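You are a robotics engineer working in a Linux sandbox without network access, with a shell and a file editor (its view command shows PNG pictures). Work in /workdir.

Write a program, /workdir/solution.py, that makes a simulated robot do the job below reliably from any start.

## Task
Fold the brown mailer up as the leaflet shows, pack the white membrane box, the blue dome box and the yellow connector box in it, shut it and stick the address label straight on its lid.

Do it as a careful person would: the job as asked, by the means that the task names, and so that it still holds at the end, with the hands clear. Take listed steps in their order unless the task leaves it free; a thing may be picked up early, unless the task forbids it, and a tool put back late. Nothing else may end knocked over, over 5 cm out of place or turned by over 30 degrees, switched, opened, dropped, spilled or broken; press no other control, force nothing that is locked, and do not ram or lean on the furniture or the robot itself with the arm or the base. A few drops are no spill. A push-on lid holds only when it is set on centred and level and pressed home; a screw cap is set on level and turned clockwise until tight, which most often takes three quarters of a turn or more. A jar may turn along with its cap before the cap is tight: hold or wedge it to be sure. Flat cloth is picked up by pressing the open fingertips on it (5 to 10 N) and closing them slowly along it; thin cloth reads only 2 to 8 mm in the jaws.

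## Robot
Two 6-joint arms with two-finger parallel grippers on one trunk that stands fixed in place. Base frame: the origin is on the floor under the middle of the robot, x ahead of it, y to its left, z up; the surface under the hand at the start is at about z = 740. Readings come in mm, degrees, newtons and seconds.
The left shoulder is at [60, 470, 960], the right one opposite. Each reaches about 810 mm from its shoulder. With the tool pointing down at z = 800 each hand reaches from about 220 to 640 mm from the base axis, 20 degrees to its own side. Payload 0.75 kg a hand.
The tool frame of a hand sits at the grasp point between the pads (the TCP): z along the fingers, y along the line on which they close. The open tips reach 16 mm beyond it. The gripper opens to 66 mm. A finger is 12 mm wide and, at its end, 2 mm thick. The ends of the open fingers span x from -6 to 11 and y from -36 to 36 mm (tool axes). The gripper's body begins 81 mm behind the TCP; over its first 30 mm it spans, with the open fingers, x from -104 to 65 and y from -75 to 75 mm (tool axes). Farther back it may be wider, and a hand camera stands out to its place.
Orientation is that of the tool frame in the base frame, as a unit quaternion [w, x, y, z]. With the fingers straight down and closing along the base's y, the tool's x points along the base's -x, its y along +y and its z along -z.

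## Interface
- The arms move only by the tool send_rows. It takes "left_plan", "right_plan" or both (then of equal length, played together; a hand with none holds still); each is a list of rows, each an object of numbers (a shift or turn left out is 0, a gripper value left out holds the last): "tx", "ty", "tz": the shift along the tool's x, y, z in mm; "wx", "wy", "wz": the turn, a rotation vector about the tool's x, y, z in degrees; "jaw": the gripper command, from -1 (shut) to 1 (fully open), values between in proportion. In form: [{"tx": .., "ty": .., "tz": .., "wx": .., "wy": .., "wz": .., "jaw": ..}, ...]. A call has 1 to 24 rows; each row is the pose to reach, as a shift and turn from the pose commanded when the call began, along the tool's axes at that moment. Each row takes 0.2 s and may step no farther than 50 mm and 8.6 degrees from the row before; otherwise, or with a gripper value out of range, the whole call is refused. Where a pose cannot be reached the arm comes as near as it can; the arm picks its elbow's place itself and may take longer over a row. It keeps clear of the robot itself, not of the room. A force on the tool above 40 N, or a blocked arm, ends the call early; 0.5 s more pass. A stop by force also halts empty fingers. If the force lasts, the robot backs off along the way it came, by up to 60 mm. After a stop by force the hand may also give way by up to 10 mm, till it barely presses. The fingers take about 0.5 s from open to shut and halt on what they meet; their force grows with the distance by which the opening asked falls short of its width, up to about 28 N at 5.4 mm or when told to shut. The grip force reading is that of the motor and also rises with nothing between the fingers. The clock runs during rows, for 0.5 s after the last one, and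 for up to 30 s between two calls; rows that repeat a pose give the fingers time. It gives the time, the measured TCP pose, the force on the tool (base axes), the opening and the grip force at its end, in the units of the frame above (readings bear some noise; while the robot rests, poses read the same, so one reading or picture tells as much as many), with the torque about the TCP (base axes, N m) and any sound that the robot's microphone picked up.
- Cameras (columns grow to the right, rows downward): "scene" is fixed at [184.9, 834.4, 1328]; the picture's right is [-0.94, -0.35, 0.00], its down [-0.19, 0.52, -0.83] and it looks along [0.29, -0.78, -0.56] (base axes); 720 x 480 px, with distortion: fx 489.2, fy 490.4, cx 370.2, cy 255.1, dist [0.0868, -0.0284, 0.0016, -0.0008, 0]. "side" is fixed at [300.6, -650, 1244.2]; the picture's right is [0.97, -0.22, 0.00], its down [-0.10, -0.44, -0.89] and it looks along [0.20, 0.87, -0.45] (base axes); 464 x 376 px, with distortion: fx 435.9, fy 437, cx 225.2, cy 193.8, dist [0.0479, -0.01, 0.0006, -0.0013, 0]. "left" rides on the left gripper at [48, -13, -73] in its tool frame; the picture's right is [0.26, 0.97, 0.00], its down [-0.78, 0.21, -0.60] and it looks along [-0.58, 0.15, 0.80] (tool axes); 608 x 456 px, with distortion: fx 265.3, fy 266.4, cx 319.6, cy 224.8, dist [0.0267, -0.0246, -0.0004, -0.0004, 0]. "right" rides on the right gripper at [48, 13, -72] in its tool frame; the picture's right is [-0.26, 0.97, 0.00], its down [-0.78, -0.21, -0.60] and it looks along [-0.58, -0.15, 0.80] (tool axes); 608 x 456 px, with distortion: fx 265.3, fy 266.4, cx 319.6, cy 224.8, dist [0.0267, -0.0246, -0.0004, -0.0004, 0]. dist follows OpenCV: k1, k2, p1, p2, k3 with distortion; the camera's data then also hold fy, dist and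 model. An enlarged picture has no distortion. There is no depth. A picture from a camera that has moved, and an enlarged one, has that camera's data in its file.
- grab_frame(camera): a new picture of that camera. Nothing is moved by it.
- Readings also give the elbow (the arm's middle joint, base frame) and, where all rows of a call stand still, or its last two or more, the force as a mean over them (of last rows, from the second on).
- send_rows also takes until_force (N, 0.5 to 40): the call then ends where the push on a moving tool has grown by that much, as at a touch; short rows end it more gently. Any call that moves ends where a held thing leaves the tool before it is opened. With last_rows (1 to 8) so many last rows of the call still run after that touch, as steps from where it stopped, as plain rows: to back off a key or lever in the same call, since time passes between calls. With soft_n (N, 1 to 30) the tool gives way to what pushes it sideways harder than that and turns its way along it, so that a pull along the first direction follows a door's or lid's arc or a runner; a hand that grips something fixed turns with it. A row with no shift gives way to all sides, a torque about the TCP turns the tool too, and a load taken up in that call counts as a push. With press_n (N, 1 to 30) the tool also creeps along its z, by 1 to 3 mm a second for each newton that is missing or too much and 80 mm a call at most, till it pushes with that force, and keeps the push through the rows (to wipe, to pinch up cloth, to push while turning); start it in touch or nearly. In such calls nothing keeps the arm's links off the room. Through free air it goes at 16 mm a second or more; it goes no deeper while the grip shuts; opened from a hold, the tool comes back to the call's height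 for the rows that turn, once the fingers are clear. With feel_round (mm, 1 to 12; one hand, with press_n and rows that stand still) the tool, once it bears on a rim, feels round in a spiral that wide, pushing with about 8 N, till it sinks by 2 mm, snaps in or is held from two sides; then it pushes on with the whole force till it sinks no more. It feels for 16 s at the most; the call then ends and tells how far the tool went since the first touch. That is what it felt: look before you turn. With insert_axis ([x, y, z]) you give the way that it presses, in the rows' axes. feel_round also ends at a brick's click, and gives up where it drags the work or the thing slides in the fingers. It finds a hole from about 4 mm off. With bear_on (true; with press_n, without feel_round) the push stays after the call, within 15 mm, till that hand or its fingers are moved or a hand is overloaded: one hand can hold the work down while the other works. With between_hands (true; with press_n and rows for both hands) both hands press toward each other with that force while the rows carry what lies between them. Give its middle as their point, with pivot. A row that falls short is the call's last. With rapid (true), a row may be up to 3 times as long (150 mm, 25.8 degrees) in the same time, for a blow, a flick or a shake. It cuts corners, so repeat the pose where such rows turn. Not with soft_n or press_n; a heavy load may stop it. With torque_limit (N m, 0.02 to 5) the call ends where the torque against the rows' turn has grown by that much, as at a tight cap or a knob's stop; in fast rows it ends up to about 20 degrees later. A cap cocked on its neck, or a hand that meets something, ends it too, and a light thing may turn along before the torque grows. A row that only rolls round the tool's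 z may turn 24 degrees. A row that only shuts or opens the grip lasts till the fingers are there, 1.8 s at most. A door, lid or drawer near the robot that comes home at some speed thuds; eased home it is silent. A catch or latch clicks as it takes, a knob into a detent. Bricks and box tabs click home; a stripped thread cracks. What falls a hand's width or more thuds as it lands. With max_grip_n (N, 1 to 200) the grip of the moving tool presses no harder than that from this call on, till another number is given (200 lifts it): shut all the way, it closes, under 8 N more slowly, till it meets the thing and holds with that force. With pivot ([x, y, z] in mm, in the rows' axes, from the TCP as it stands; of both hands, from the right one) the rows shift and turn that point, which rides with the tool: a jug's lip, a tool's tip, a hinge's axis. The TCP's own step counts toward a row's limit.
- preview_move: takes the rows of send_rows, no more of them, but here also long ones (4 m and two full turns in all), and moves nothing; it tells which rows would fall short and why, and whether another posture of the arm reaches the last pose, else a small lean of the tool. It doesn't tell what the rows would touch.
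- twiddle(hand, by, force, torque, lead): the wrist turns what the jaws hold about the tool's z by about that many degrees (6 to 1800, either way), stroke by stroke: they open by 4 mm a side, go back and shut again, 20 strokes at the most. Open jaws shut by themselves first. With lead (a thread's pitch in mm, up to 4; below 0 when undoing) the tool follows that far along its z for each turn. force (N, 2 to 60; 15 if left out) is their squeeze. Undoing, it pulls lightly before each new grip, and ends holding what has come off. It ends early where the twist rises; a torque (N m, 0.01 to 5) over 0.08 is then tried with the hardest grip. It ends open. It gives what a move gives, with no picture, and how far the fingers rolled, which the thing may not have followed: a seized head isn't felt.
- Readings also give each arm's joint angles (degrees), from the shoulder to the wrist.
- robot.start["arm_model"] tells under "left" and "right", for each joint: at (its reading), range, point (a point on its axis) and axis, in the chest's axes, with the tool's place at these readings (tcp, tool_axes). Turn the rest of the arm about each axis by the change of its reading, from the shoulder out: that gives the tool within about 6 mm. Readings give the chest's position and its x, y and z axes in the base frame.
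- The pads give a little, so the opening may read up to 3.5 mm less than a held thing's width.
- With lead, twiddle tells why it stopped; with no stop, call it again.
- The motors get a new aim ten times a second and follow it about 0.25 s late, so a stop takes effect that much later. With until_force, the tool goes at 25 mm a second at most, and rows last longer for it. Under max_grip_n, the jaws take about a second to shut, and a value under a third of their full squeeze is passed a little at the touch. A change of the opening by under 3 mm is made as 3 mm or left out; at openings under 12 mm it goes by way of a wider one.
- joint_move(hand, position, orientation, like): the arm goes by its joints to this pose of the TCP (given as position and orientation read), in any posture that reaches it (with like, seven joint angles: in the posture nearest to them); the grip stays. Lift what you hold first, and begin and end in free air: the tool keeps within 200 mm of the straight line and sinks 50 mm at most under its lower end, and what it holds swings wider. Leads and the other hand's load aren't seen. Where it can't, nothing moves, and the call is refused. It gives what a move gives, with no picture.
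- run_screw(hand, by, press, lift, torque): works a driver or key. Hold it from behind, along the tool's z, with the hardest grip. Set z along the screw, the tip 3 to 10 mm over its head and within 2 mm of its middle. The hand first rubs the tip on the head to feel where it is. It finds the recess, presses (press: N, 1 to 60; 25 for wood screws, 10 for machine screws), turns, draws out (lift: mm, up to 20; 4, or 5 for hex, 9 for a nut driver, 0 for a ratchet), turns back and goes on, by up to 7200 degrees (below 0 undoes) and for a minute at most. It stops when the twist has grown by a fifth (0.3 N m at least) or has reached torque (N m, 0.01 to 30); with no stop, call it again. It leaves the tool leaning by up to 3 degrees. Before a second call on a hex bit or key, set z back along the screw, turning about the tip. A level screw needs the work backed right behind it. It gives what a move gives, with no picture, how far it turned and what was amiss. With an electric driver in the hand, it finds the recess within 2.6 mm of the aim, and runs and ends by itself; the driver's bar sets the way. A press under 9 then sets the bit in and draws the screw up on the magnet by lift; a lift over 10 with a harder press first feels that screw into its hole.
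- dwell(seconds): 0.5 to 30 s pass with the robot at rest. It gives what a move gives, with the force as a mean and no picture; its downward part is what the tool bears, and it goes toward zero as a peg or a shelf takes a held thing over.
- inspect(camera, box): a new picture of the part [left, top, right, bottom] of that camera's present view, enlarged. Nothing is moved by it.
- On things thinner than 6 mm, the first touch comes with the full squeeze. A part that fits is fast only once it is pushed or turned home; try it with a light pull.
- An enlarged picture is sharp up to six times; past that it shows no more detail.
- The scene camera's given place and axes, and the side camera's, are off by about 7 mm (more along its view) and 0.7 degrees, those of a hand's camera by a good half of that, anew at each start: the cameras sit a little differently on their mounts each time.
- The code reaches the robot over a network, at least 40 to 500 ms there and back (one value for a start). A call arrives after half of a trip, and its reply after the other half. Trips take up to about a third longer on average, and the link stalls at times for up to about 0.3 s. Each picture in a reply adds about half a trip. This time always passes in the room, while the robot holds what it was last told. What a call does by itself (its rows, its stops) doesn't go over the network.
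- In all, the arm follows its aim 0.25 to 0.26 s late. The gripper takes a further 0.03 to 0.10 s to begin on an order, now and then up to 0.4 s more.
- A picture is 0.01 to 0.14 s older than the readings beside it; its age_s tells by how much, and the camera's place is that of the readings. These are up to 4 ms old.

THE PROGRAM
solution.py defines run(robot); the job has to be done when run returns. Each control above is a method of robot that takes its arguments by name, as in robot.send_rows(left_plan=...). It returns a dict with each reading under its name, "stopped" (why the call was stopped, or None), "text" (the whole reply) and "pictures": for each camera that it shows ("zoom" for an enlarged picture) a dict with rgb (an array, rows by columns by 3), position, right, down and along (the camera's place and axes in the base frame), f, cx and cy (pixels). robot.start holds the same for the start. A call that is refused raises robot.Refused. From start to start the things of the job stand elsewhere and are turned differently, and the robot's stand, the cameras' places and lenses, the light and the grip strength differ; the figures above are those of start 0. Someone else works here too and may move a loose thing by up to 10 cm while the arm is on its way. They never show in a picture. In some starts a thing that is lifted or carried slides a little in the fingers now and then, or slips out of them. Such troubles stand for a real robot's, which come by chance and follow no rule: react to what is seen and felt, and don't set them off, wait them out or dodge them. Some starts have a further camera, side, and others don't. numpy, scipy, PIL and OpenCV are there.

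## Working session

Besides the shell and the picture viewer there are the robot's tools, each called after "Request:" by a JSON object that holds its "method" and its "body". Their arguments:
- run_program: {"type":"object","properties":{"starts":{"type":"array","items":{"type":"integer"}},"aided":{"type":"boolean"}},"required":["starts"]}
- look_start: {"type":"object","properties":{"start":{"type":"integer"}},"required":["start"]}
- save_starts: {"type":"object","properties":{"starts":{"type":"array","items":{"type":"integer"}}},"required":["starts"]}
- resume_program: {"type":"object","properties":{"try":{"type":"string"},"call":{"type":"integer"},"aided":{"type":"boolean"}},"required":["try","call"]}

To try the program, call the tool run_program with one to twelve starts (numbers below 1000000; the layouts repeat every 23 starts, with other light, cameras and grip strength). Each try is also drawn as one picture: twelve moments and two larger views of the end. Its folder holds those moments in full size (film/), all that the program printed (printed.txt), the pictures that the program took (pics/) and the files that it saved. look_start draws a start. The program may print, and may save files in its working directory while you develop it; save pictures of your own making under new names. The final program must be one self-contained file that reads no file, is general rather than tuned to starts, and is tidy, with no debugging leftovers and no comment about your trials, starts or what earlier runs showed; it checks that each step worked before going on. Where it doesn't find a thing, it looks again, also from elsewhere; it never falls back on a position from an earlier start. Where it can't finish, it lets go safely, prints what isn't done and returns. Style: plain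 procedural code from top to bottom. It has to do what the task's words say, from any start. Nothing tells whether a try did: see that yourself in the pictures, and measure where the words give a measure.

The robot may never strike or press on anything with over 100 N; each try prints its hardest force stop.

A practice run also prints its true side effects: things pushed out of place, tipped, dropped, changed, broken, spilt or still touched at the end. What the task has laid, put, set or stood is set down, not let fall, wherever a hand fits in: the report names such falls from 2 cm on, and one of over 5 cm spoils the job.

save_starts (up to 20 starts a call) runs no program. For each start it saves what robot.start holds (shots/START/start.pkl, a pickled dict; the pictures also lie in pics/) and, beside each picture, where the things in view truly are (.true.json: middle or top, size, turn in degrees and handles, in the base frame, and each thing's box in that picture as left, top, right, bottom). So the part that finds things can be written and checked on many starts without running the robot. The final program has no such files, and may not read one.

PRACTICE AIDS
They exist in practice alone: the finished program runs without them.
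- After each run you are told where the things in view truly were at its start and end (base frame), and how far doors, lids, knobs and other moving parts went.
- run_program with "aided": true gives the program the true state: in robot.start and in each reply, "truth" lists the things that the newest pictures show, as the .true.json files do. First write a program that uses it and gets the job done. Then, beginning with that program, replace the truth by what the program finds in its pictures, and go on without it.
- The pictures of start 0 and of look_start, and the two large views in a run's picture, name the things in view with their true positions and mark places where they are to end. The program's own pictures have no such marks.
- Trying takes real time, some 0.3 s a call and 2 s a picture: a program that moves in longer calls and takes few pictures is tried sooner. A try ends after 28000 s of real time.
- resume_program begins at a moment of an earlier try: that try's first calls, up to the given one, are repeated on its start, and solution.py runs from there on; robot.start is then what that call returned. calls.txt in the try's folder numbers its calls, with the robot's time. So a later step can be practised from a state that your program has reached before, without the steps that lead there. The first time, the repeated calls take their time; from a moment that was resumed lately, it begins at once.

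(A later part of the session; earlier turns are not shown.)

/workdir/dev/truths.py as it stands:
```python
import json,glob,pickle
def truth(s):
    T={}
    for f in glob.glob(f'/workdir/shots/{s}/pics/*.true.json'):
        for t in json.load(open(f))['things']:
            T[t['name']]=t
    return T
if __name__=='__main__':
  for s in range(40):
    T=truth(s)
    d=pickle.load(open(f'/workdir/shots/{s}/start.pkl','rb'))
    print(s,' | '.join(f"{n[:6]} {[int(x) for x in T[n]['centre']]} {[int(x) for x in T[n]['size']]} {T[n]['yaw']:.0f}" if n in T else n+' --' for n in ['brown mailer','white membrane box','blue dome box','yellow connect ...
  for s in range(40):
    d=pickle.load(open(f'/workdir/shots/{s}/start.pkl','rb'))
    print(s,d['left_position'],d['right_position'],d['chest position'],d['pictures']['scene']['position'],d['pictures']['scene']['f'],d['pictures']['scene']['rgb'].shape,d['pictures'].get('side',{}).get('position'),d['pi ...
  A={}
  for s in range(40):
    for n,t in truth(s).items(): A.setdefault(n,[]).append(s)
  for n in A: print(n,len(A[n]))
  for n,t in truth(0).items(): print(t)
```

```bash
cd /workdir; cat > dev/sheet.py <<'E'
import sys,cv2,numpy as np
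def sheet(files,out,cols=3,w=640,labels=None):
    ims=[]
    for i,f in enumerate(files):
        im=cv2.imread(f) if isinstance(f,str) else f
        h=int(im.shape[0]*w/im.shape[1]); im=cv2.resize(im,(w,h),interpolation=cv2.INTER_AREA if w<im.shape[1] else cv2.INTER_CUBIC)
        t=labels[i] if labels else (f[-28:] if isinstance(f,str) else str(i))
        cv2.putText(im,t,(4,16),0,0.5,(0,0,0),3);cv2.putText(im,t,(4,16),0,0.5,(0,255,255),1)
        ims.append(im)
    H=max(i.shape[0] for i in ims)
    ims=[np.pad(i,((0,H-i.shape[0]),(0,0),(0,0))) for i in ims]
    while len(ims)%cols: ims.append(np.zeros_like(ims[0]))
    cv2.imwrite(out,np.vstack([np.hstack(ims[i:i+cols]) for i in range(0,len(ims),cols)]))
if __name__=='__main__':
    sheet(sys.argv[4:],sys.argv[1],int(sys.argv[2]),int(sys.argv[3]))
E
python3 dev/sheet.py tmp/a.png 3 600 shots/{1,5,6,9,14,21}/pics/000_scene.png
python3 - <<'E'
import sys; sys.path.insert(0,'dev')
from truths import *
import numpy as np
A={}
for s in range(40):
    T=truth(s); m=T['brown mailer']; a=np.radians(m['yaw']); c=np.array(m['centre'])
    R=np.array([[np.cos(a),np.sin(a),0],[-np.sin(a),np.cos(a),0],[0,0,1]])
    for n,t in T.items():
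        if 'pivot' in t and 'mailer' in n:
            A.setdefault(n,[]).append(np.r_[R@(t['centre']-c),R@(t['pivot']-c),R@t['axis'],R@(t.get('handles',[c])[0]-c),t['shut_open']])
        if n=='brown mailer inside': A.setdefault(n,[]).append(R@(t['top']-c))
        if n=='label feeder': print(s,t,T['address label'])
np.set_printoptions(suppress=True,precision=1,linewidth=200)
for n in sorted(A): print(n[13:].ljust(18),np.mean(A[n],0),np.std(A[n],0).max().round(1))
E
```

```text
2 {'name': 'label feeder', 'centre': [508.0, -306.0, 777.0], 'size': [120.0, 118.0, 75.0], 'yaw': -84.0, 'tilt': 0, 'foot_top_z': [740.0, 815.0], 'box': [-60, 103, 22, 173]} {'name': 'address label', 'centre': [448.0, -313.0, 815.0], 'size': [76.0, 44.0, 0.0], 'yaw': -84.0, 'tilt': 0, 'foot_top_z': [815.0, 816.0]}
8 {'name': 'label feeder', 'centre': [480.0, -181.0, 777.0], 'size': [120.0, 118.0, 75.0], 'yaw': -67.0, 'tilt': 0, 'foot_top_z': [740.0, 815.0], 'box': [-61, 94, 60, 180]} {'name': 'address label', 'centre': [423.0, -205.0, 815.0], 'size': [76.0, 44.0, 0.0], 'yaw': -67.0, 'tilt': 0, 'foot_top_z': [815.0, 816.0], 'box': [-57, 89, -30, 136]}
9 {'name': 'label feeder', 'centre': [436.0, -401.0, 777.0], 'size': [120.0, 118.0, 75.0], 'yaw': -103.0, 'tilt': 0, 'foot_top_z': [740.0, 815.0], 'box': [-56, 46, -24, 131]} {'name': 'address label', 'centre': [377.0, -387.0, 815.0], 'size': [76.0, 44.0, 0.0], 'yaw': -103.0, 'tilt': 0, 'foot_top_z': [815.0, 816.0]}
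10 {'name': 'label feeder', 'centre': [420.0, -329.0, 777.0], 'size': [120.0, 118.0, 75.0], 'yaw': -105.0, 'tilt': 0, 'foot_top_z': [740.0, 815.0], 'box': [-49, 10, -14, 91]} {'name': 'address label', 'centre': [361.0, -313.0, 815.0], 'size': [76.0, 44.0, 0.0], 'yaw': -105.0, 'tilt': 0, 'foot_top_z': [815.0, 816.0]}
21 {'name': 'label feeder', 'centre': [365.0, -288.0, 777.0], 'size': [120.0, 118.0, 75.0], 'yaw': -107.0, 'tilt': 0, 'foot_top_z': [740.0, 815.0]} {'name': 'address label', 'centre': [307.0, -271.0, 815.0], 'size': [76.0, 44.0, 0.0], 'yaw': -107.0, 'tilt': 0, 'foot_top_z': [815.0, 816.0]}
27 {'name': 'label feeder', 'centre': [357.0, -256.0, 777.0], 'size': [120.0, 118.0, 75.0], 'yaw': -85.0, 'tilt': 0, 'foot_top_z': [740.0, 815.0]} {'name': 'address label', 'centre': [296.0, -261.0, 815.0], 'size': [76.0, 44.0, 0.0], 'yaw': -85.0, 'tilt': 0, 'foot_top_z': [815.0, 816.0]}
back wall          [-0.1 73.3  0.  -0.2 48.6  0.   1.  -0.   0.   0.   0.   0.  90.   0. ] 0.5
front wall         [ -0.  -72.7   0.   -0.  -48.4   0.   -1.    0.    0.    0.    0.    0.   90.    0. ] 0.6
inside             [-0.1  3.9  2. ] 0.5
left back ear      [-110.5   71.6    0.   -89.9   73.7    0.     0.     1.     0.  -126.2   67.9    0.    90.     0. ] 0.7
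left front ear     [-110.6  -71.7    0.   -89.8  -73.8    0.     0.     1.     0.  -126.3  -67.9    0.    90.     0. ] 0.7
left inner wall    [-173.1    0.     0.  -149.    -0.1    0.     0.     1.     0.  -189.2   -0.1    0.    90.     0. ] 1.0
left lid wing      [ -99.3  145.3    0.   -81.9  142.9    0.     0.     1.     0.  -113.9  155.5    0.    90.     0. ] 0.8
left outer wall    [-118.1    0.1    0.   -93.1    0.1    0.     0.     1.     0.     0.     0.     0.    90.     0. ] 0.7
left wall top      [-145.8    0.     0.  -142.4   -0.1    0.     0.     1.     0.     0.     0.     0.    90.     0. ] 0.8
lid                [ -0.2 144.5   0.   -0.1  97.4   0.    1.   -0.    0.    0.    0.    0.   90.    0. ] 0.6
right back ear     [110.6  71.5   0.   89.9  73.6   0.   -0.   -1.    0.  126.4  67.7   0.   90.    0. ] 0.8
right front ear    [110.6 -71.6   0.   89.8 -73.7   0.   -0.   -1.    0.  126.4 -67.7   0.   90.    0. ] 0.7
right inner wall   [172.8  -0.1   0.  149.   -0.1   0.   -0.   -1.    0.  189.2  -0.1   0.   90.    0. ] 0.9
right lid wing     [ 99.7 145.    0.   82.2 142.5   0.   -0.   -1.    0.  114.4 155.3   0.   90.    0. ] 0.8
right outer wall   [117.9  -0.    0.   93.3   0.    0.   -0.   -1.    0.    0.    0.    0.   90.    0. ] 0.8
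right wall top     [145.9  -0.1   0.  142.1  -0.1   0.   -0.   -1.    0.    0.    0.    0.   90.    0. ] 0.8
tuck flap          [  0.3 212.3   0.   -0.2 191.2   0.    1.   -0.    0.   -0.3 225.2   0.   90.    0. ] 1.2
```

View /workdir/tmp/a.png

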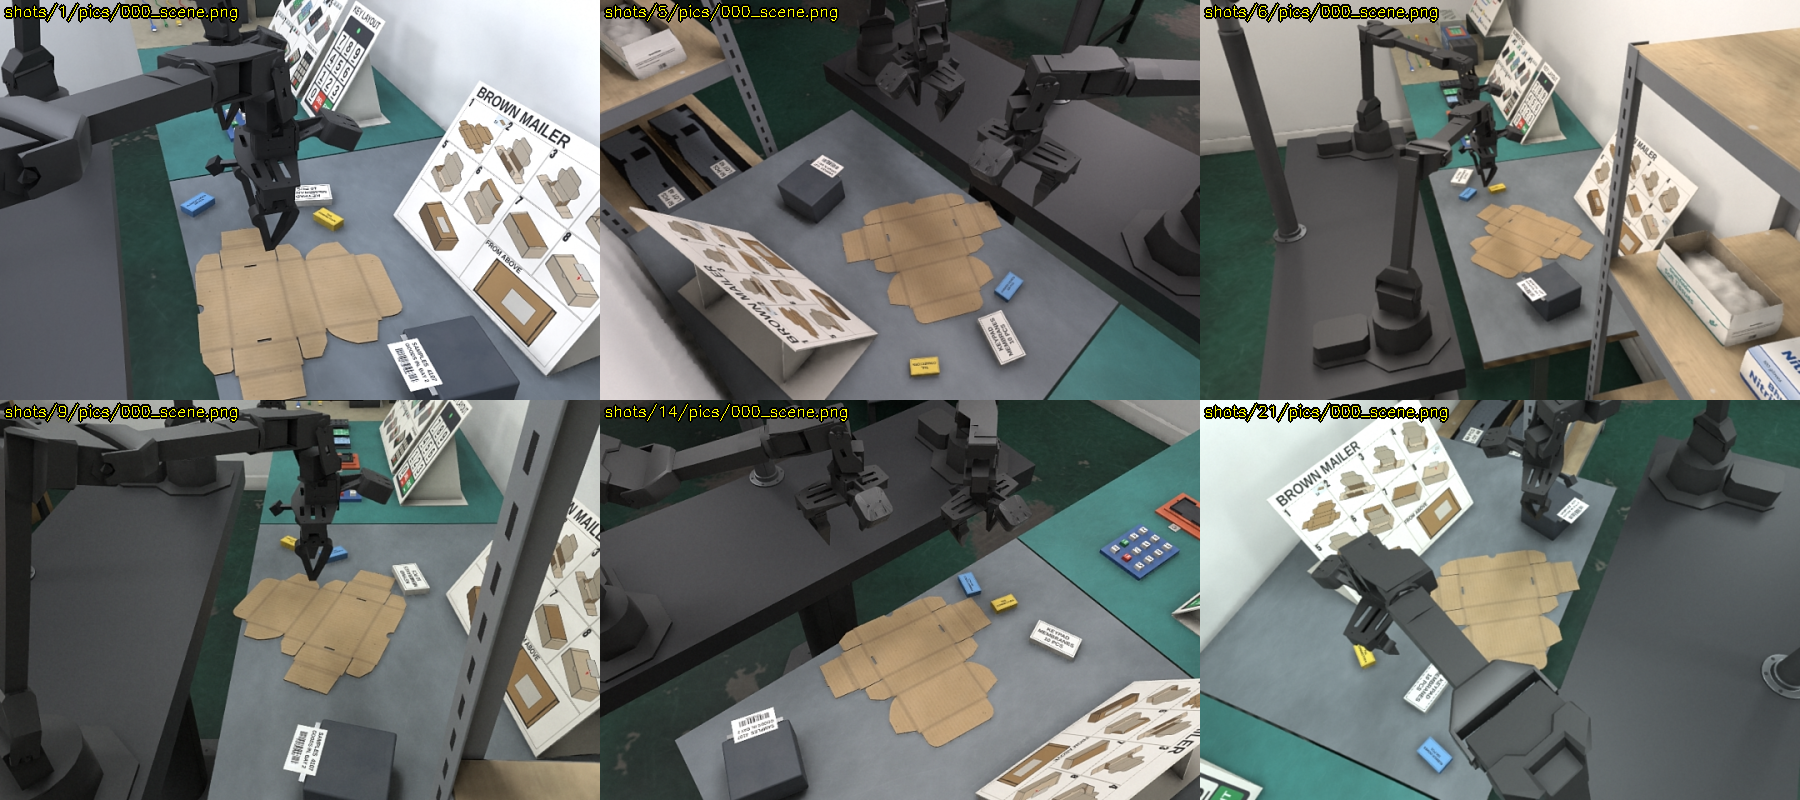

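```bash
cd /workdir; cat > solution.py <<'E'
def run(robot):
    import sys,os
    print(sys.version, os.getcwd())
    print([a for a in dir(robot) if not a.startswith('_')])
    for box in ([290,270,560,456],[290,340,440,456],[400,330,550,450],[290,275,500,350]):
        r=robot.inspect(camera='right',box=box)
        print(r['text']); print({k:(v if k!='rgb' else v.shape) for k,v in r['pictures']['zoom'].items()})
    for box in ([80,80,310,280],[100,110,215,200],[180,90,290,180],[130,160,240,250],[200,150,310,250]):
        r=robot.inspect(camera='scene',box=box)
    r=robot.inspect(camera='side',box=[260,260,410,376])
    print(r.get('truth'))
E
```

```text
(no output)
```

Request:
{"method": "run_program", "body": {"starts": [0], "aided": true}}

```text
start 0: the program ran to its end; ended at 1 s after 10 calls; force stops 0; side effects: none; picture: runs/003_start0/film.png
truly, at the start (base frame, mm): brown mailer middle [393.0, 148.0, 741.0], turned -76.0 degrees; white membrane box middle [458.0, 446.0, 748.0], turned -32.0 degrees; brown mailer inside top [397.0, 149.0, 743.0], turned -76.0 degrees; blue dome box middle [581.0, 359.0, 748.0], turned 99.0 degrees; yellow connector box middle [654.0, 327.0, 748.0], turned 177.0 degrees; address label middle [510.0, -199.0, 815.0], turned -97.0 degrees; brown mailer right front ear middle [350.0, 23.0, 741.0], turned to -0.0 degrees (shut 90.0, open 0.0); brown mailer front wall middle [323.0, 130.0, 741.0], turned to 0.0 degrees (shut 90.0, open 0.0); brown mailer right outer wall middle [421.0, 33.0, 741.0], turned to -0.0 degrees (shut 90.0, open 0.0); brown mailer right wall top middle [428.0, 6.0, 741.0], turned to 0.0 degrees (shut 90.0, open 0.0); brown mailer left inner wall middle [352.0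, 316.0, 741.0], turned to 0.0 degrees (shut 90.0, open 0.0); brown mailer right inner wall middle [435.0, -20.0, 741.0], turned to 0.0 degrees (shut 90.0, open 0.0); brown mailer left wall top middle [358.0, 289.0, 741.0], turned to 0.0 degrees (shut 90.0, open 0.0); brown mailer left outer wall middle [365.0, 262.0, 741.0], turned to -0.0 degrees (shut 90.0, open 0.0); brown mailer left back ear middle [436.0, 272.0, 741.0], turned to 0.0 degrees (shut 90.0, open 0.0); brown mailer left front ear middle [297.0, 238.0, 741.0], turned to -0.0 degrees (shut 90.0, open 0.0)
truly, at the end (base frame, mm): brown mailer middle [393.0, 148.0, 741.0], turned -76.0 degrees; white membrane box middle [458.0, 446.0, 748.0], turned -32.0 degrees; brown mailer inside top [397.0, 149.0, 743.0], turned -76.0 degrees; blue dome box middle [581.0, 359.0, 748.0], turned 99.0 degrees; yellow connector box middle [654.0, 327.0, 748.0], turned 177.0 degrees; address label middle [510.0, -199.0, 815.0], turned -97.0 degrees; brown mailer right front ear middle [350.0, 23.0, 741.0], turned to -0.0 degrees (shut 90.0, open 0.0); brown mailer front wall middle [323.0, 130.0, 741.0], turned to 0.0 degrees (shut 90.0, open 0.0); brown mailer right outer wall middle [421.0, 33.0, 741.0], turned to -0.0 degrees (shut 90.0, open 0.0); brown mailer right wall top middle [428.0, 6.0, 741.0], turned to 0.0 degrees (shut 90.0, open 0.0); brown mailer left inner wall middle [352.0, 316.0, 741.0], turned to 0.0 degrees (shut 90.0, open 0.0); brown mailer right inner wall middle [435.0, -20.0, 741.0], turned to 0.0 degrees (shut 90.0, open 0.0); brown mailer left wall top middle [358.0, 289.0, 741.0], turned to 0.0 degrees (shut 90.0, open 0.0); brown mailer left outer wall middle [365.0, 262.0, 741.0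], turned to -0.0 degrees (shut 90.0, open 0.0); brown mailer left back ear middle [436.0, 272.0, 741.0], turned to 0.0 degrees (shut 90.0, open 0.0); brown mailer left front ear middle [297.0, 238.0, 741.0], turned to -0.0 degrees (shut 90.0, open 0.0)
truly, parts that move: brown mailer right front ear turns from 90 (shut) to 0 (open) degrees: -0 at the start, -0 to -0 on the way, -0 at the end; brown mailer front wall turns from 90 (shut) to 0 (open) degrees: 0 at the start, 0 to 0 on the way, 0 at the end; brown mailer right outer wall turns from 90 (shut) to 0 (open) degrees: -0 at the start, -0 to -0 on the way, -0 at the end; brown mailer right wall top turns from 90 (shut) to 0 (open) degrees: 0 at the start, 0 to 0 on the way, 0 at the end; brown mailer left inner wall turns from 90 (shut) to 0 (open) degrees: 0 at the start, 0 to 0 on the way, 0 at the end; brown mailer right inner wall turns from 90 (shut) to 0 (open) degrees: 0 at the start, 0 to 0 on the way, 0 at the end; brown mailer left wall top turns from 90 (shut) to 0 (open) degrees: 0 at the start, 0 to 0 on the way, 0 at the end; brown mailer left outer wall turns from 90 (shut) to 0 (open) degrees: -0 at the start, -0 to -0 on the way, -0 at the end
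 'blue dome box', 'centre': [581.0, 359.0, 748.0], 'size': [62.0, 36.0, 16.0], 'yaw': 99.0, 'tilt': 0, 'foot_top_z': [740.0, 756.0]}, {'name': 'yellow connector box', 'centre': [654.0, 327.0, 748.0], 'size': [56.0, 30.0, 16.0], 'yaw': 177.0, 'tilt': 0, 'foot_top_z': [740.0, 756.0]}, {'name': 'address label', 'centre': [510.0, -199.0, 815.0], 'size': [76.0, 44.0, 0.0], 'yaw': -97.0, 'tilt': 0, 'foot_top_z': [815.0, 816.0]}, {'name': 'brown mailer right front ear', 'centre': [350.0, 23.0, 741.0], 'handles': [[358.0, 9.0, 741.0]], 'moves': 'turns', 'axis': [-0.97, -0.24, 0.0], 'pivot': [343.0, 43.0, 741.0], 'now': -0.0, 'shut_open': [90.0, 0.0]}, {'name': 'brown mailer front wall', 'centre': [323.0, 130.0, 741.0], 'moves': 'turns', 'axis': [-0.24, 0.97, 0.0], 'pivot': [346.0, 136.0, 741.0], 'now': 0.0, 'shut_open': [90.0, 0.0]}, {'name': 'brown mailer right outer wall', 'centre': [421.0, 33.0, 741.0], 'moves': 'turns', 'axis': [-0.97, -0.24, 0.0], 'pivot': [416.0, 57.0, 741.0], 'now': -0.0, 'shut_open': [90.0, 0.0]}, {'name': 'brown mailer right wall top', 'centre': [428.0, 6.0, 741.0], 'moves': 'turns', 'axis': [-0.97, -0.24, 0.0], 'pivot': [427.0, 10.0, 741.0], 'now': 0.0, 'shut_open': [90.0, 0.0]}, {'name': 'brown mailer left inner wall', 'centre': [352.0, 316.0, 741.0], 'handles': [[348.0, 331.0, 741.0]], 'moves': 'turns', 'axis': [0.97, 0.24, 0.0], 'pivot': [357.0, 292.0, 741.0], 'now': 0.0, 'shut_open': [90.0, 0.0]}, {'name': 'brown mailer right inner wall', 'centre': [435.0, -20.0, 741.0], 'handles': [[439.0, -36.0, 741.0]], 'moves': 'turns', 'axis': [-0.97, -0.24, 0.0], 'pivot': [429.0, 3.0, 741.0], 'now': 0.0, 'shut_open': [90.0, 0.0]}, {'name': 'brown mailer left wall top', 'centre': [358.0, 289.0, 741.0], 'moves': 'turns', 'axis': [0.97, 0.24, 0.0], 'pivot': [359.0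, 286.0, 741.0], 'now': 0.0, 'shut_open': [90.0, 0.0]}, {'name': 'brown mailer left outer wall', 'centre': [365.0, 262.0, 741.0], 'moves': 'turns', 'axis': [0.97, 0.24, 0.0], 'pivot': [371.0, 238.0, 741.0], 'now': -0.0, 'shut_open': [90.0, 0.0]}, {'name': 'brown mailer left back ear', 'centre': [436.0, 272.0, 741.0], 'handles': [[429.0, 287.0, 741.0]], 'moves': 'turns', 'axis': [0.97, 0.24, 0.0], 'pivot': [443.0, 253.0, 741.0], 'now': 0.0, 'shut_open': [90.0, 0.0]}, {'name': 'brown mailer left front ear', 'centre': [297.0, 238.0, 741.0], 'handles': [[297.0, 254.0, 741.0]], 'moves': 'turns', 'axis': [0.97, 0.24, 0.0], 'pivot': [300.0, 217.0, 741.0], 'now': -0.0, 'shut_open': [90.0, 0.0]}]
```

```bash
cd /workdir; ls -R runs/003_start0; head -c 1800 runs/003_start0/printed.txt; cat runs/003_start0/calls.txt; cd runs/003_start0/pics; python3 /workdir/dev/sheet.py /workdir/tmp/a.png 2 900 $(ls *zoom*.png | sed -n '1p;5,7p')
```

```text
runs/003_start0:
calls.txt
film
film.png
pics
printed.txt
solution.py

runs/003_start0/film:
00_0s.png
01_0s.png
02_0s.png
03_0s.png
04_0s.png
05_0s.png
06_1s.png
07_1s.png
08_1s.png
09_1s.png
10_1s.png
11_1s.png

runs/003_start0/pics:
000_left.json
000_left.png
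000_right.json
000_right.png
000_scene.json
000_scene.png
000_side.json
000_side.png
001_zoom.json
001_zoom.png
002_zoom.json
002_zoom.png
003_zoom.json
003_zoom.png
004_zoom.json
004_zoom.png
005_zoom.json
005_zoom.png
006_zoom.json
006_zoom.png
007_zoom.json
007_zoom.png
008_zoom.json
008_zoom.png
009_zoom.json
009_zoom.png
010_zoom.json
010_zoom.png
3.13.15 (main, Aug  5 2026, 12:25:43) [GCC 15.3.0] /workdir/runs/003_start0
['Refused', 'start']
2.20 times; it has an f, cx and cy of its own
{'position': array([ 239.9,   19. , 1107.6]), 'right': array([ 0.2504,  0.968 , -0.0162]), 'down': array([ 0.7829, -0.1927,  0.5915]), 'along': array([ 0.5695, -0.1608, -0.8061]), 'f': 583.9, 'cx': 64.9, 'cy': -82.3, 'age_s': 0.014, 'rgb': (454, 608, 3)}
3.93 times; it has an f, cx and cy of its own
{'position': array([ 239.9,   19. , 1107.6]), 'right': array([ 0.2504,  0.968 , -0.0162]), 'down': array([ 0.7829, -0.1927,  0.5915]), 'along': array([ 0.5695, -0.1608, -0.8061]), 'f': 1041.4, 'cx': 125.7, 'cy': -448.1, 'age_s': 0.031, 'rgb': (454, 608, 3)}
3.65 times; it has an f, cx and cy of its own
{'position': array([ 239.9,   19. , 1107.6]), 'right': array([ 0.2504,  0.968 , -0.0161]), 'down': array([ 0.7829, -0.1927,  0.5915]), 'along': array([ 0.5695, -0.1607, -0.8061]), 'f': 969.2, 'cx': -271.1, 'cy': -380.7, 'age_s': 0.027, 'rgb': (454, 608, 3)}
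2.91 times; it has an f, cx and cy of its own
{'position': array([ 239.9,   19. , 1107.6]), 'right': array([ 0.2504,  0.968 , -0.0161]), 'down': array([ 0.7829, -0.1927,  0.5915]), 'along': array([ 0.5695, -0.1607, -0.8061]), 'f': 771.6, 'cx': 85.9, 'cy': -25.8, 'age_s': 0.034, 'rgb': (454, 608, 3)}
[{'name': 'brown mailer', 'centre': [393.0, 148.0, 741.0], 'size': [186.0, 97.0, 3.0], 'yaw': -76.0, 'tilt': 0, 'foot_top_z': [740.0, 743.0]}, {'name': 'white membrane box', 'centre': [458.0, 446.0, 748.0], 'size': [100.0, 56.0, 16.0], 'yaw': -32.0, 'tilt': 0, 'foot_top_z': [740.0, 756.0]}, {'name': 'brown mailer inside', 'top': [397.0, 149.0, 743.0], 'size': [142.0, 70.0], 'yaw': -76.0}, {'name': 'blue dome box', 'centre': [581.0, 359.0, 748.0], 'size': [62.0, 36.0, 16.0], 'yaw': 99.0, '1 0.1 s inspect
2 0.2 s inspect
3 0.4 s inspect
4 0.5 s inspect
5 0.7 s inspect
6 0.8 s inspect
7 0.9 s inspect
8 1.1 s inspect
9 1.2 s inspect
10 1.4 s inspect
```

View /workdir/tmp/a.png

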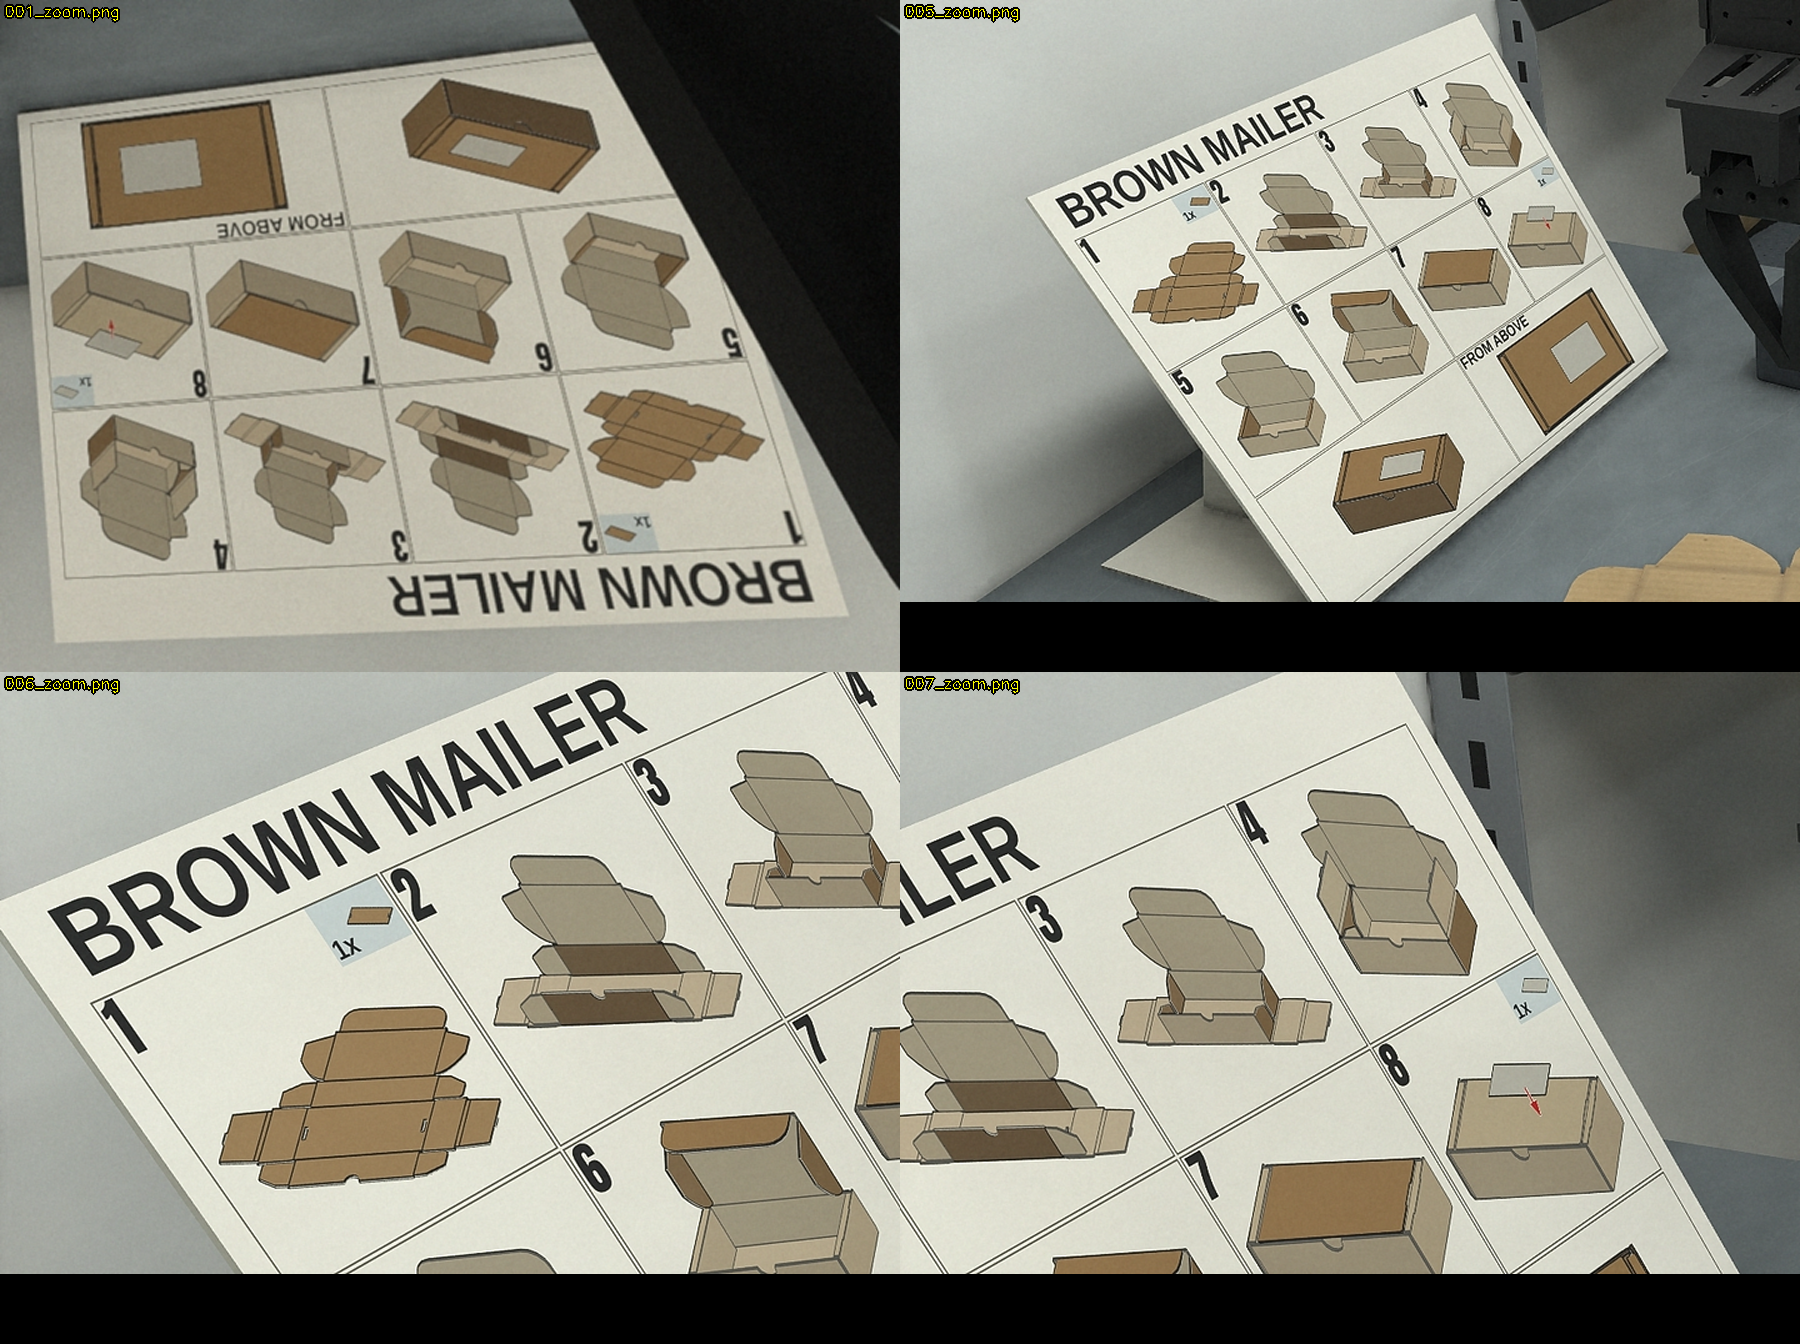

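```bash
cd /workdir/runs/003_start0/pics; python3 /workdir/dev/sheet.py /workdir/tmp/a.png 2 900 004_zoom.png 008_zoom.png 009_zoom.png 010_zoom.png
```

```text
(no output)
```

View /workdir/tmp/a.png

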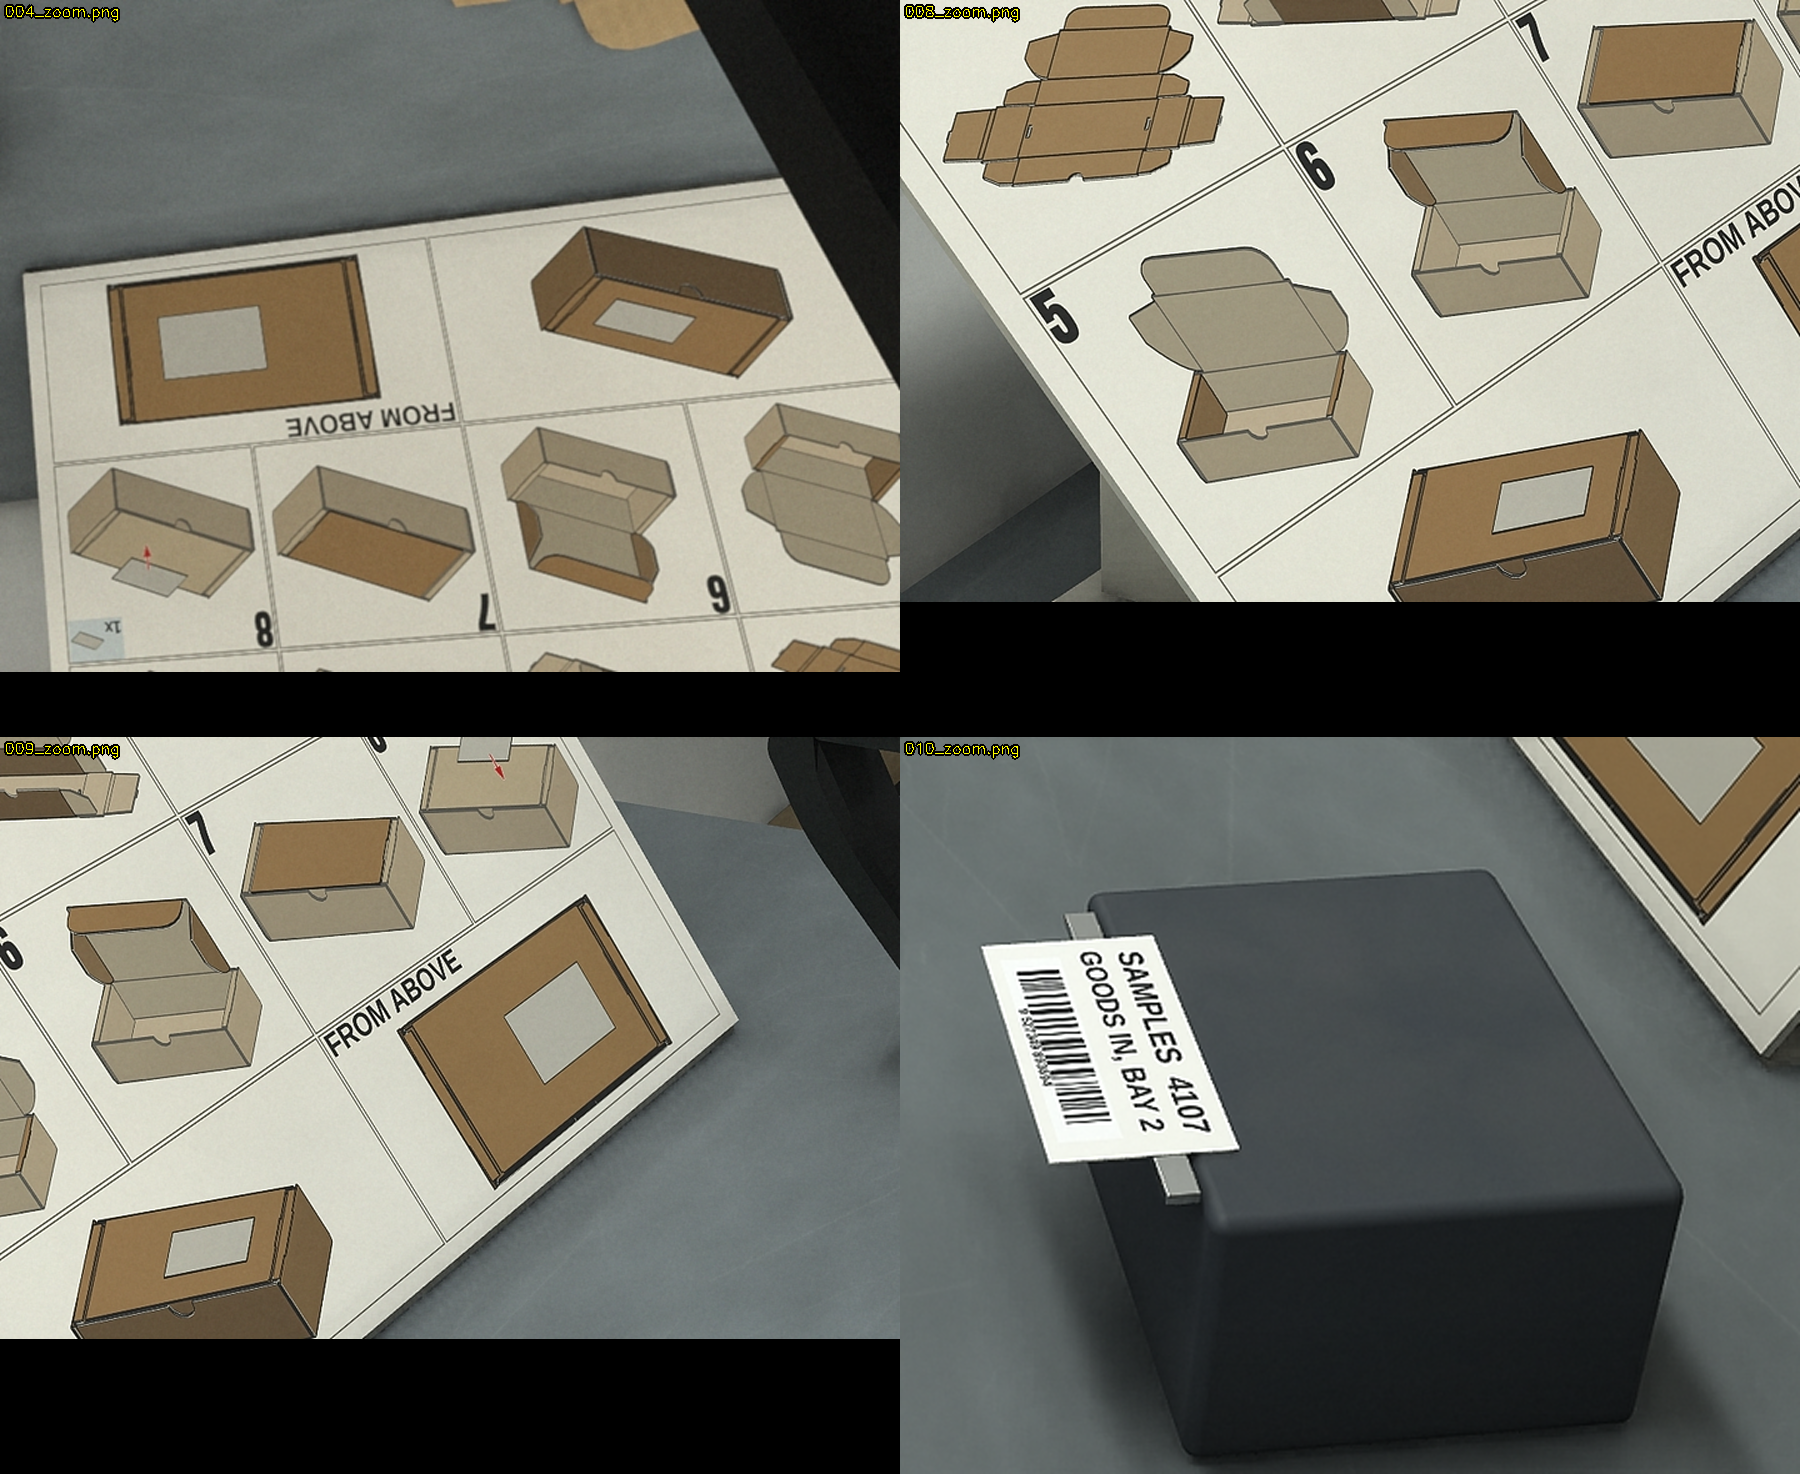

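Request:
{"method": "look_start", "body": {"start": 1}}

```text
t: 0.0
left_position: [385.6, 157.7, 980.7]
left_orientation: [-0.006, 0.001, 1.0, 0.005]
left_contact_force: [-0.1, 0.5, 0.3]
left_moment: [0.05, 0.01, 0.02]
left_gripper_width: 66.1
left_grip_force: 0.0
left_joint angles: [43.8, 19.8, 0.0, 78.3, 0.0, 82.9, 43.6]
left_elbow: [174.1, 361.1, 1222.0]
right_position: [371.9, -188.7, 994.1]
right_orientation: [-0.005, -0.002, 1.0, -0.005]
right_contact_force: [-1.4, -0.7, 0.2]
right_moment: [0.02, 0.01, 0.04]
right_gripper_width: 66.1
right_grip_force: 0.0
right_joint angles: [42.1, 13.2, 0.0, 85.4, 0.0, 82.3, 41.8]
right_elbow: [154.1, -385.1, 1239.1]
chest position: [0.1, 0.1, 960.0]
chest axes: [[1.0, 0.0004, 0.0], [-0.0004, 1.0, 0.0], [0.0, 0.0, 1.0]]
pictures: runs/004_start1/pics/000_scene.png, runs/004_start1/pics/000_right.png, runs/004_start1/pics/000_left.png, runs/004_start1/pics/000_side.png
```

```bash
cd /workdir; cat > solution.py <<'E'
import numpy as np, time, sys
def proj(p,X):
    d=np.array(X)-p['position']; z=d@p['along']
    return np.array([p['cx']+p['f']*(d@p['right'])/z,p['cy']+p['f']*(d@p['down'])/z])
def run(robot):
    sys.path.insert(0,'/workdir/dev')
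    try:
        import sheet; print('import ok')
    except Exception as e: print(e)
    sc=robot.start['pictures']['scene']
    a=np.radians(-98); c=np.array([382,21,743.]); R=np.array([[np.cos(a),-np.sin(a),0],[np.sin(a),np.cos(a),0],[0,0,1]])
    def zoom(X,w,cam='scene'):
        u=proj(robot.start['pictures'][cam],X)
        return robot.inspect(camera=cam,box=[int(u[0]-w),int(u[1]-w/1.5),int(u[0]+w),int(u[1]+w/1.5)])
    t=time.time()
    zoom(c+R@[0,60,0],170)
    for q in ([-110,0,0],[110,0,0],[0,160,0]): zoom(c+R@q,100)
    print('zoom time',time.time()-t)
    t=time.time()
    r=robot.send_rows(left_plan=[{'tz':20*i} for i in range(1,6)])
    print(time.time()-t,r['text'],list(r['pictures']),list(r))
    t=time.time()
    r=robot.preview_move(left_plan=[{'tx':-100*i} for i in range(1,6)])
    print(time.time()-t,r)
    t=time.time()
    r=robot.dwell(seconds=10); print('dwell',time.time()-t,r['left_position'])
    robot.grab_frame(camera='left')
    r=robot.send_rows(left_plan=[{'jaw':-1}]*3)
    print(r['left_position'],r['left_gripper_width'],r['left_grip_force'])
    t=time.time()
    q=robot.grab_frame(camera='left'); print(time.time()-t,list(q),q['text'])
    zoom(np.array(r['left_position'])+[0,0,60],70,'side')
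    r=robot.send_rows(left_plan=[{'wz':15*i} for i in range(1,7)])
    zoom(np.array(r['left_position'])+[0,0,60],70,'side')
    r=robot.send_rows(left_plan=[{'jaw':1}]*3)
    zoom(np.array(r['left_position'])+[0,0,60],70,'side')
E
```

```text
(no output)
```

Request:
{"method": "run_program", "body": {"starts": [14]}}

```text
start 14: the program ran to its end; ended at 19 s after 15 calls; force stops 0; side effects: none; picture: runs/005_start14/film.png
truly, at the start (base frame, mm): brown mailer middle [382.0, 21.0, 741.0], turned -98.0 degrees; white membrane box middle [571.0, 288.0, 748.0], turned 22.0 degrees; brown mailer inside top [386.0, 20.0, 743.0], turned -98.0 degrees; blue dome box middle [337.0, 240.0, 748.0], turned 162.0 degrees; yellow connector box middle [430.0, 267.0, 748.0], turned 77.0 degrees; address label middle [390.0, -335.0, 815.0], turned -106.0 degrees; brown mailer left inner wall middle [406.0, 192.0, 741.0], turned to 0.0 degrees (shut 90.0, open 0.0); brown mailer left wall top middle [402.0, 165.0, 741.0], turned to 0.0 degrees (shut 90.0, open 0.0); brown mailer left outer wall middle [398.0, 138.0, 741.0], turned to -0.0 degrees (shut 90.0, open 0.0); brown mailer left front ear middle [326.0, 140.0, 741.0], turned to -0.0 degrees (shut 90.0, open 0.0); brown mailer left back ear middle [468.0, 121.0, 741.0], turned to 0.0 degrees (shut 90.0, open 0.0); brown mailer front wall middle [310.0, 31.0, 741.0], turned to 0.0 degrees (shut 90.0, open 0.0); brown mailer left lid wing middle [540.0, 100.0, 741.0], turned to 0.0 degrees (shut 90.0, open 0.0); brown mailer back wall middle [455.0, 11.0, 741.0], turned to -0.0 degrees (shut 90.0, open 0.0); brown mailer right front ear middle [297.0, -79.0, 741.0], turned to -0.0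 degrees (shut 90.0, open 0.0); brown mailer right outer wall middle [367.0, -96.0, 741.0], turned to -0.0 degrees (shut 90.0, open 0.0)
truly, at the end (base frame, mm): brown mailer middle [382.0, 21.0, 741.0], turned -98.0 degrees; white membrane box middle [571.0, 288.0, 748.0], turned 22.0 degrees; brown mailer inside top [386.0, 20.0, 743.0], turned -98.0 degrees; blue dome box middle [337.0, 240.0, 748.0], turned 162.0 degrees; yellow connector box middle [430.0, 267.0, 748.0], turned 77.0 degrees; address label middle [390.0, -335.0, 815.0], turned -106.0 degrees; brown mailer left inner wall middle [406.0, 192.0, 741.0], turned to 0.0 degrees (shut 90.0, open 0.0); brown mailer left wall top middle [402.0, 165.0, 741.0], turned to 0.0 degrees (shut 90.0, open 0.0); brown mailer left outer wall middle [398.0, 138.0, 741.0], turned to -0.0 degrees (shut 90.0, open 0.0); brown mailer left front ear middle [326.0, 140.0, 741.0], turned to -0.0 degrees (shut 90.0, open 0.0); brown mailer left back ear middle [468.0, 121.0, 741.0], turned to 0.0 degrees (shut 90.0, open 0.0); brown mailer front wall middle [310.0, 31.0, 741.0], turned to 0.0 degrees (shut 90.0, open 0.0); brown mailer left lid wing middle [540.0, 100.0, 741.0], turned to 0.0 degrees (shut 90.0, open 0.0); brown mailer back wall middle [455.0, 11.0, 741.0], turned to -0.0 degrees (shut 90.0, open 0.0); brown mailer lid middle [526.0, 1.0, 741.0], turned to -0.0 degrees (shut 90.0, open 0.0); brown mailer right front ear middle [297.0, -79.0, 741.0], turned to -0.0 degrees (shut 90.0, open 0.0)
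truly, parts that move: brown mailer left inner wall turns from 90 (shut) to 0 (open) degrees: 0 at the start, 0 to 0 on the way, 0 at the end; brown mailer left wall top turns from 90 (shut) to 0 (open) degrees: 0 at the start, 0 to 0 on the way, 0 at the end; brown mailer left outer wall turns from 90 (shut) to 0 (open) degrees: -0 at the start, -0 to -0 on the way, -0 at the end; brown mailer left front ear turns from 90 (shut) to 0 (open) degrees: -0 at the start, -0 to -0 on the way, -0 at the end; brown mailer left back ear turns from 90 (shut) to 0 (open) degrees: 0 at the start, 0 to 0 on the way, 0 at the end; brown mailer front wall turns from 90 (shut) to 0 (open) degrees: 0 at the start, 0 to 0 on the way, 0 at the end; brown mailer left lid wing turns from 90 (shut) to 0 (open) degrees: 0 at the start, 0 to 0 on the way, 0 at the end; brown mailer back wall turns from 90 (shut) to 0 (open) degrees: -0 at the start, -0 to -0 on the way, -0 at the end
import ok
zoom time 4.6684889793396
2.026759147644043 t: 2.2
left_position: [369.2, 194.1, 881.0]
left_orientation: [-0.003, 0.001, 1.0, 0.002]
left_contact_force: [1.5, 0.8, 2.3]
left_moment: [0.05, 0.09, 0.01]
left_gripper_width: 66.0
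left_grip_force: 0.1
left_joint angles: [41.7, 18.7, 0.0, 100.1, 0.1, 61.6, 41.5]
left_elbow: [174.1, 367.9, 1225.0]
right_position: [284.4, -45.0, 1057.5]
right_orientation: [-0.005, -0.003, 1.0, -0.01]
right_contact_force: [-1.8, -4.6, -2.8]
right_moment: [0.11, -0.04, -0.02]
right_gripper_width: 66.0
right_grip_force: 0.1
right_joint angles: [62.2, 27.3, 0.0, 51.5, 0.0, 102.5, 61.9]
right_elbow: [148.9, -301.0, 1199.0]
left joints allow a turn about the tool's z of: [210.0, -130.0]
chest position: [0.2, 0.1, 960.0]
chest axes: [[1.0, 0.0, 0.0], [0.0, 1.0, 0.0], [0.0, 0.0, 1.0]] [] ['stopped', 'text', 't', 'left_position', 'left_orientation', 'left_contact_force', 'left_moment', 'left_gripper_width', 'left_grip_force', 'left_joint angles', 'left_elbow', 'right_position', 'right_orientation', 'right_contact_force', 'right_moment', 'right_gripper_width', 'right_grip_force', 'right_joint angles', 'right_elbow', "left joints allow a turn about the tool's z of", 'chest position', 'chest axes', 'pictures']
0.2986128330230713 {'stopped': None, 'text': 'left hand would fall short: row 3, 4, 5 (row 3: joint 2 at its end (1 is at the shoulder); short by 85.0 mm and 0.0 degrees; no clear posture reaches the last pose from here)', 'left hand would fall short': 'row 3, 4, 5 (row 3: joint 2 at its end (1 is at the shoulder); short by 85.0 mm and 0.0 degrees; no clear posture reaches the last pose from here)', 'pictures': {}}
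dwell 10.941727876663208 [368.5, 194.9, 878.2]
[368.5, 194.8, 877.3] 0.0 25.6
1.2552473545074463 ['stopped', 'text', 'taken', 'pictures'] taken
```

```bash
cd /workdir/runs/005_start14/pics; ls; cat > /workdir/dev/util.py <<'E'
import json,cv2,numpy as np
np.set_printoptions(suppress=True,precision=1,linewidth=200)
def loadpic(f):
    p={k:(np.array(v,float) if isinstance(v,list) else v) for k,v in json.load(open(f[:-4]+'.json')).items()}
    p['rgb']=cv2.imread(f)[:,:,::-1].copy(); return p
def proj(p,X):
    d=np.asarray(X,float)-p['position']; z=d@p['along']; x=d@p['right']/z; y=d@p['down']/z
    if 'dist' in p:
        k1,k2,p1,p2,k3=p['dist']; r2=x*x+y*y; g=1+k1*r2+k2*r2*r2
        x,y=x*g+2*p1*x*y+p2*(r2+2*x*x), y*g+p1*(r2+2*y*y)+2*p2*x*y
    return np.stack([p['cx']+p['f']*x,p['cy']+p.get('fy',p['f'])*y],-1)
def ortho(p,c,yaw,xr,yr,s):
    a=np.radians(yaw); xs=np.arange(xr[0],xr[1],1/s); ys=np.arange(yr[1],yr[0],-1/s)
    X,Y=np.meshgrid(xs,ys); P=np.stack([c[0]+X*np.cos(a)-Y*np.sin(a),c[1]+X*np.sin(a)+Y*np.cos(a),0*X+c[2]],-1)
    u=proj(p,P).astype(np.float32)
    d=P-p['position']; bad=(d@p['along'])<0.45*np.linalg.norm(d,axis=-1); u[bad]=-10
    return cv2.remap(p['rgb'],u[...,0],u[...,1],cv2.INTER_CUBIC)[:,:,::-1].copy()
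E
python3 - <<'E'
import sys; sys.path.insert(0,'/workdir/dev')
from util import *
from sheet import sheet
ims=[ortho(loadpic(f'00{i}_zoom.png'),[382,21,743],-98,(-220,220),(-120,260),4) for i in (1,2,3,4)]
o=ims[0]
for i in ims[1:]:
    m=cv2.erode((i.sum(2)>0).astype(np.uint8),np.ones((15,15)))>0; o[m]=i[m]
cv2.imwrite('/workdir/tmp/blank.png',o)
import glob
sheet(sorted(glob.glob('0[01][1-9]_left.png')+glob.glob('010_left.png'))+sorted(glob.glob('01*_zoom.png')),'/workdir/tmp/a.png',3,600)
E
```

```text
000_left.json
000_left.png
000_right.json
000_right.png
000_scene.json
000_scene.png
000_side.json
000_side.png
001_zoom.json
001_zoom.png
002_zoom.json
002_zoom.png
003_zoom.json
003_zoom.png
004_zoom.json
004_zoom.png
009_left.json
009_left.png
011_left.json
011_left.png
012_zoom.json
012_zoom.png
014_zoom.json
014_zoom.png
017_zoom.json
017_zoom.png
```

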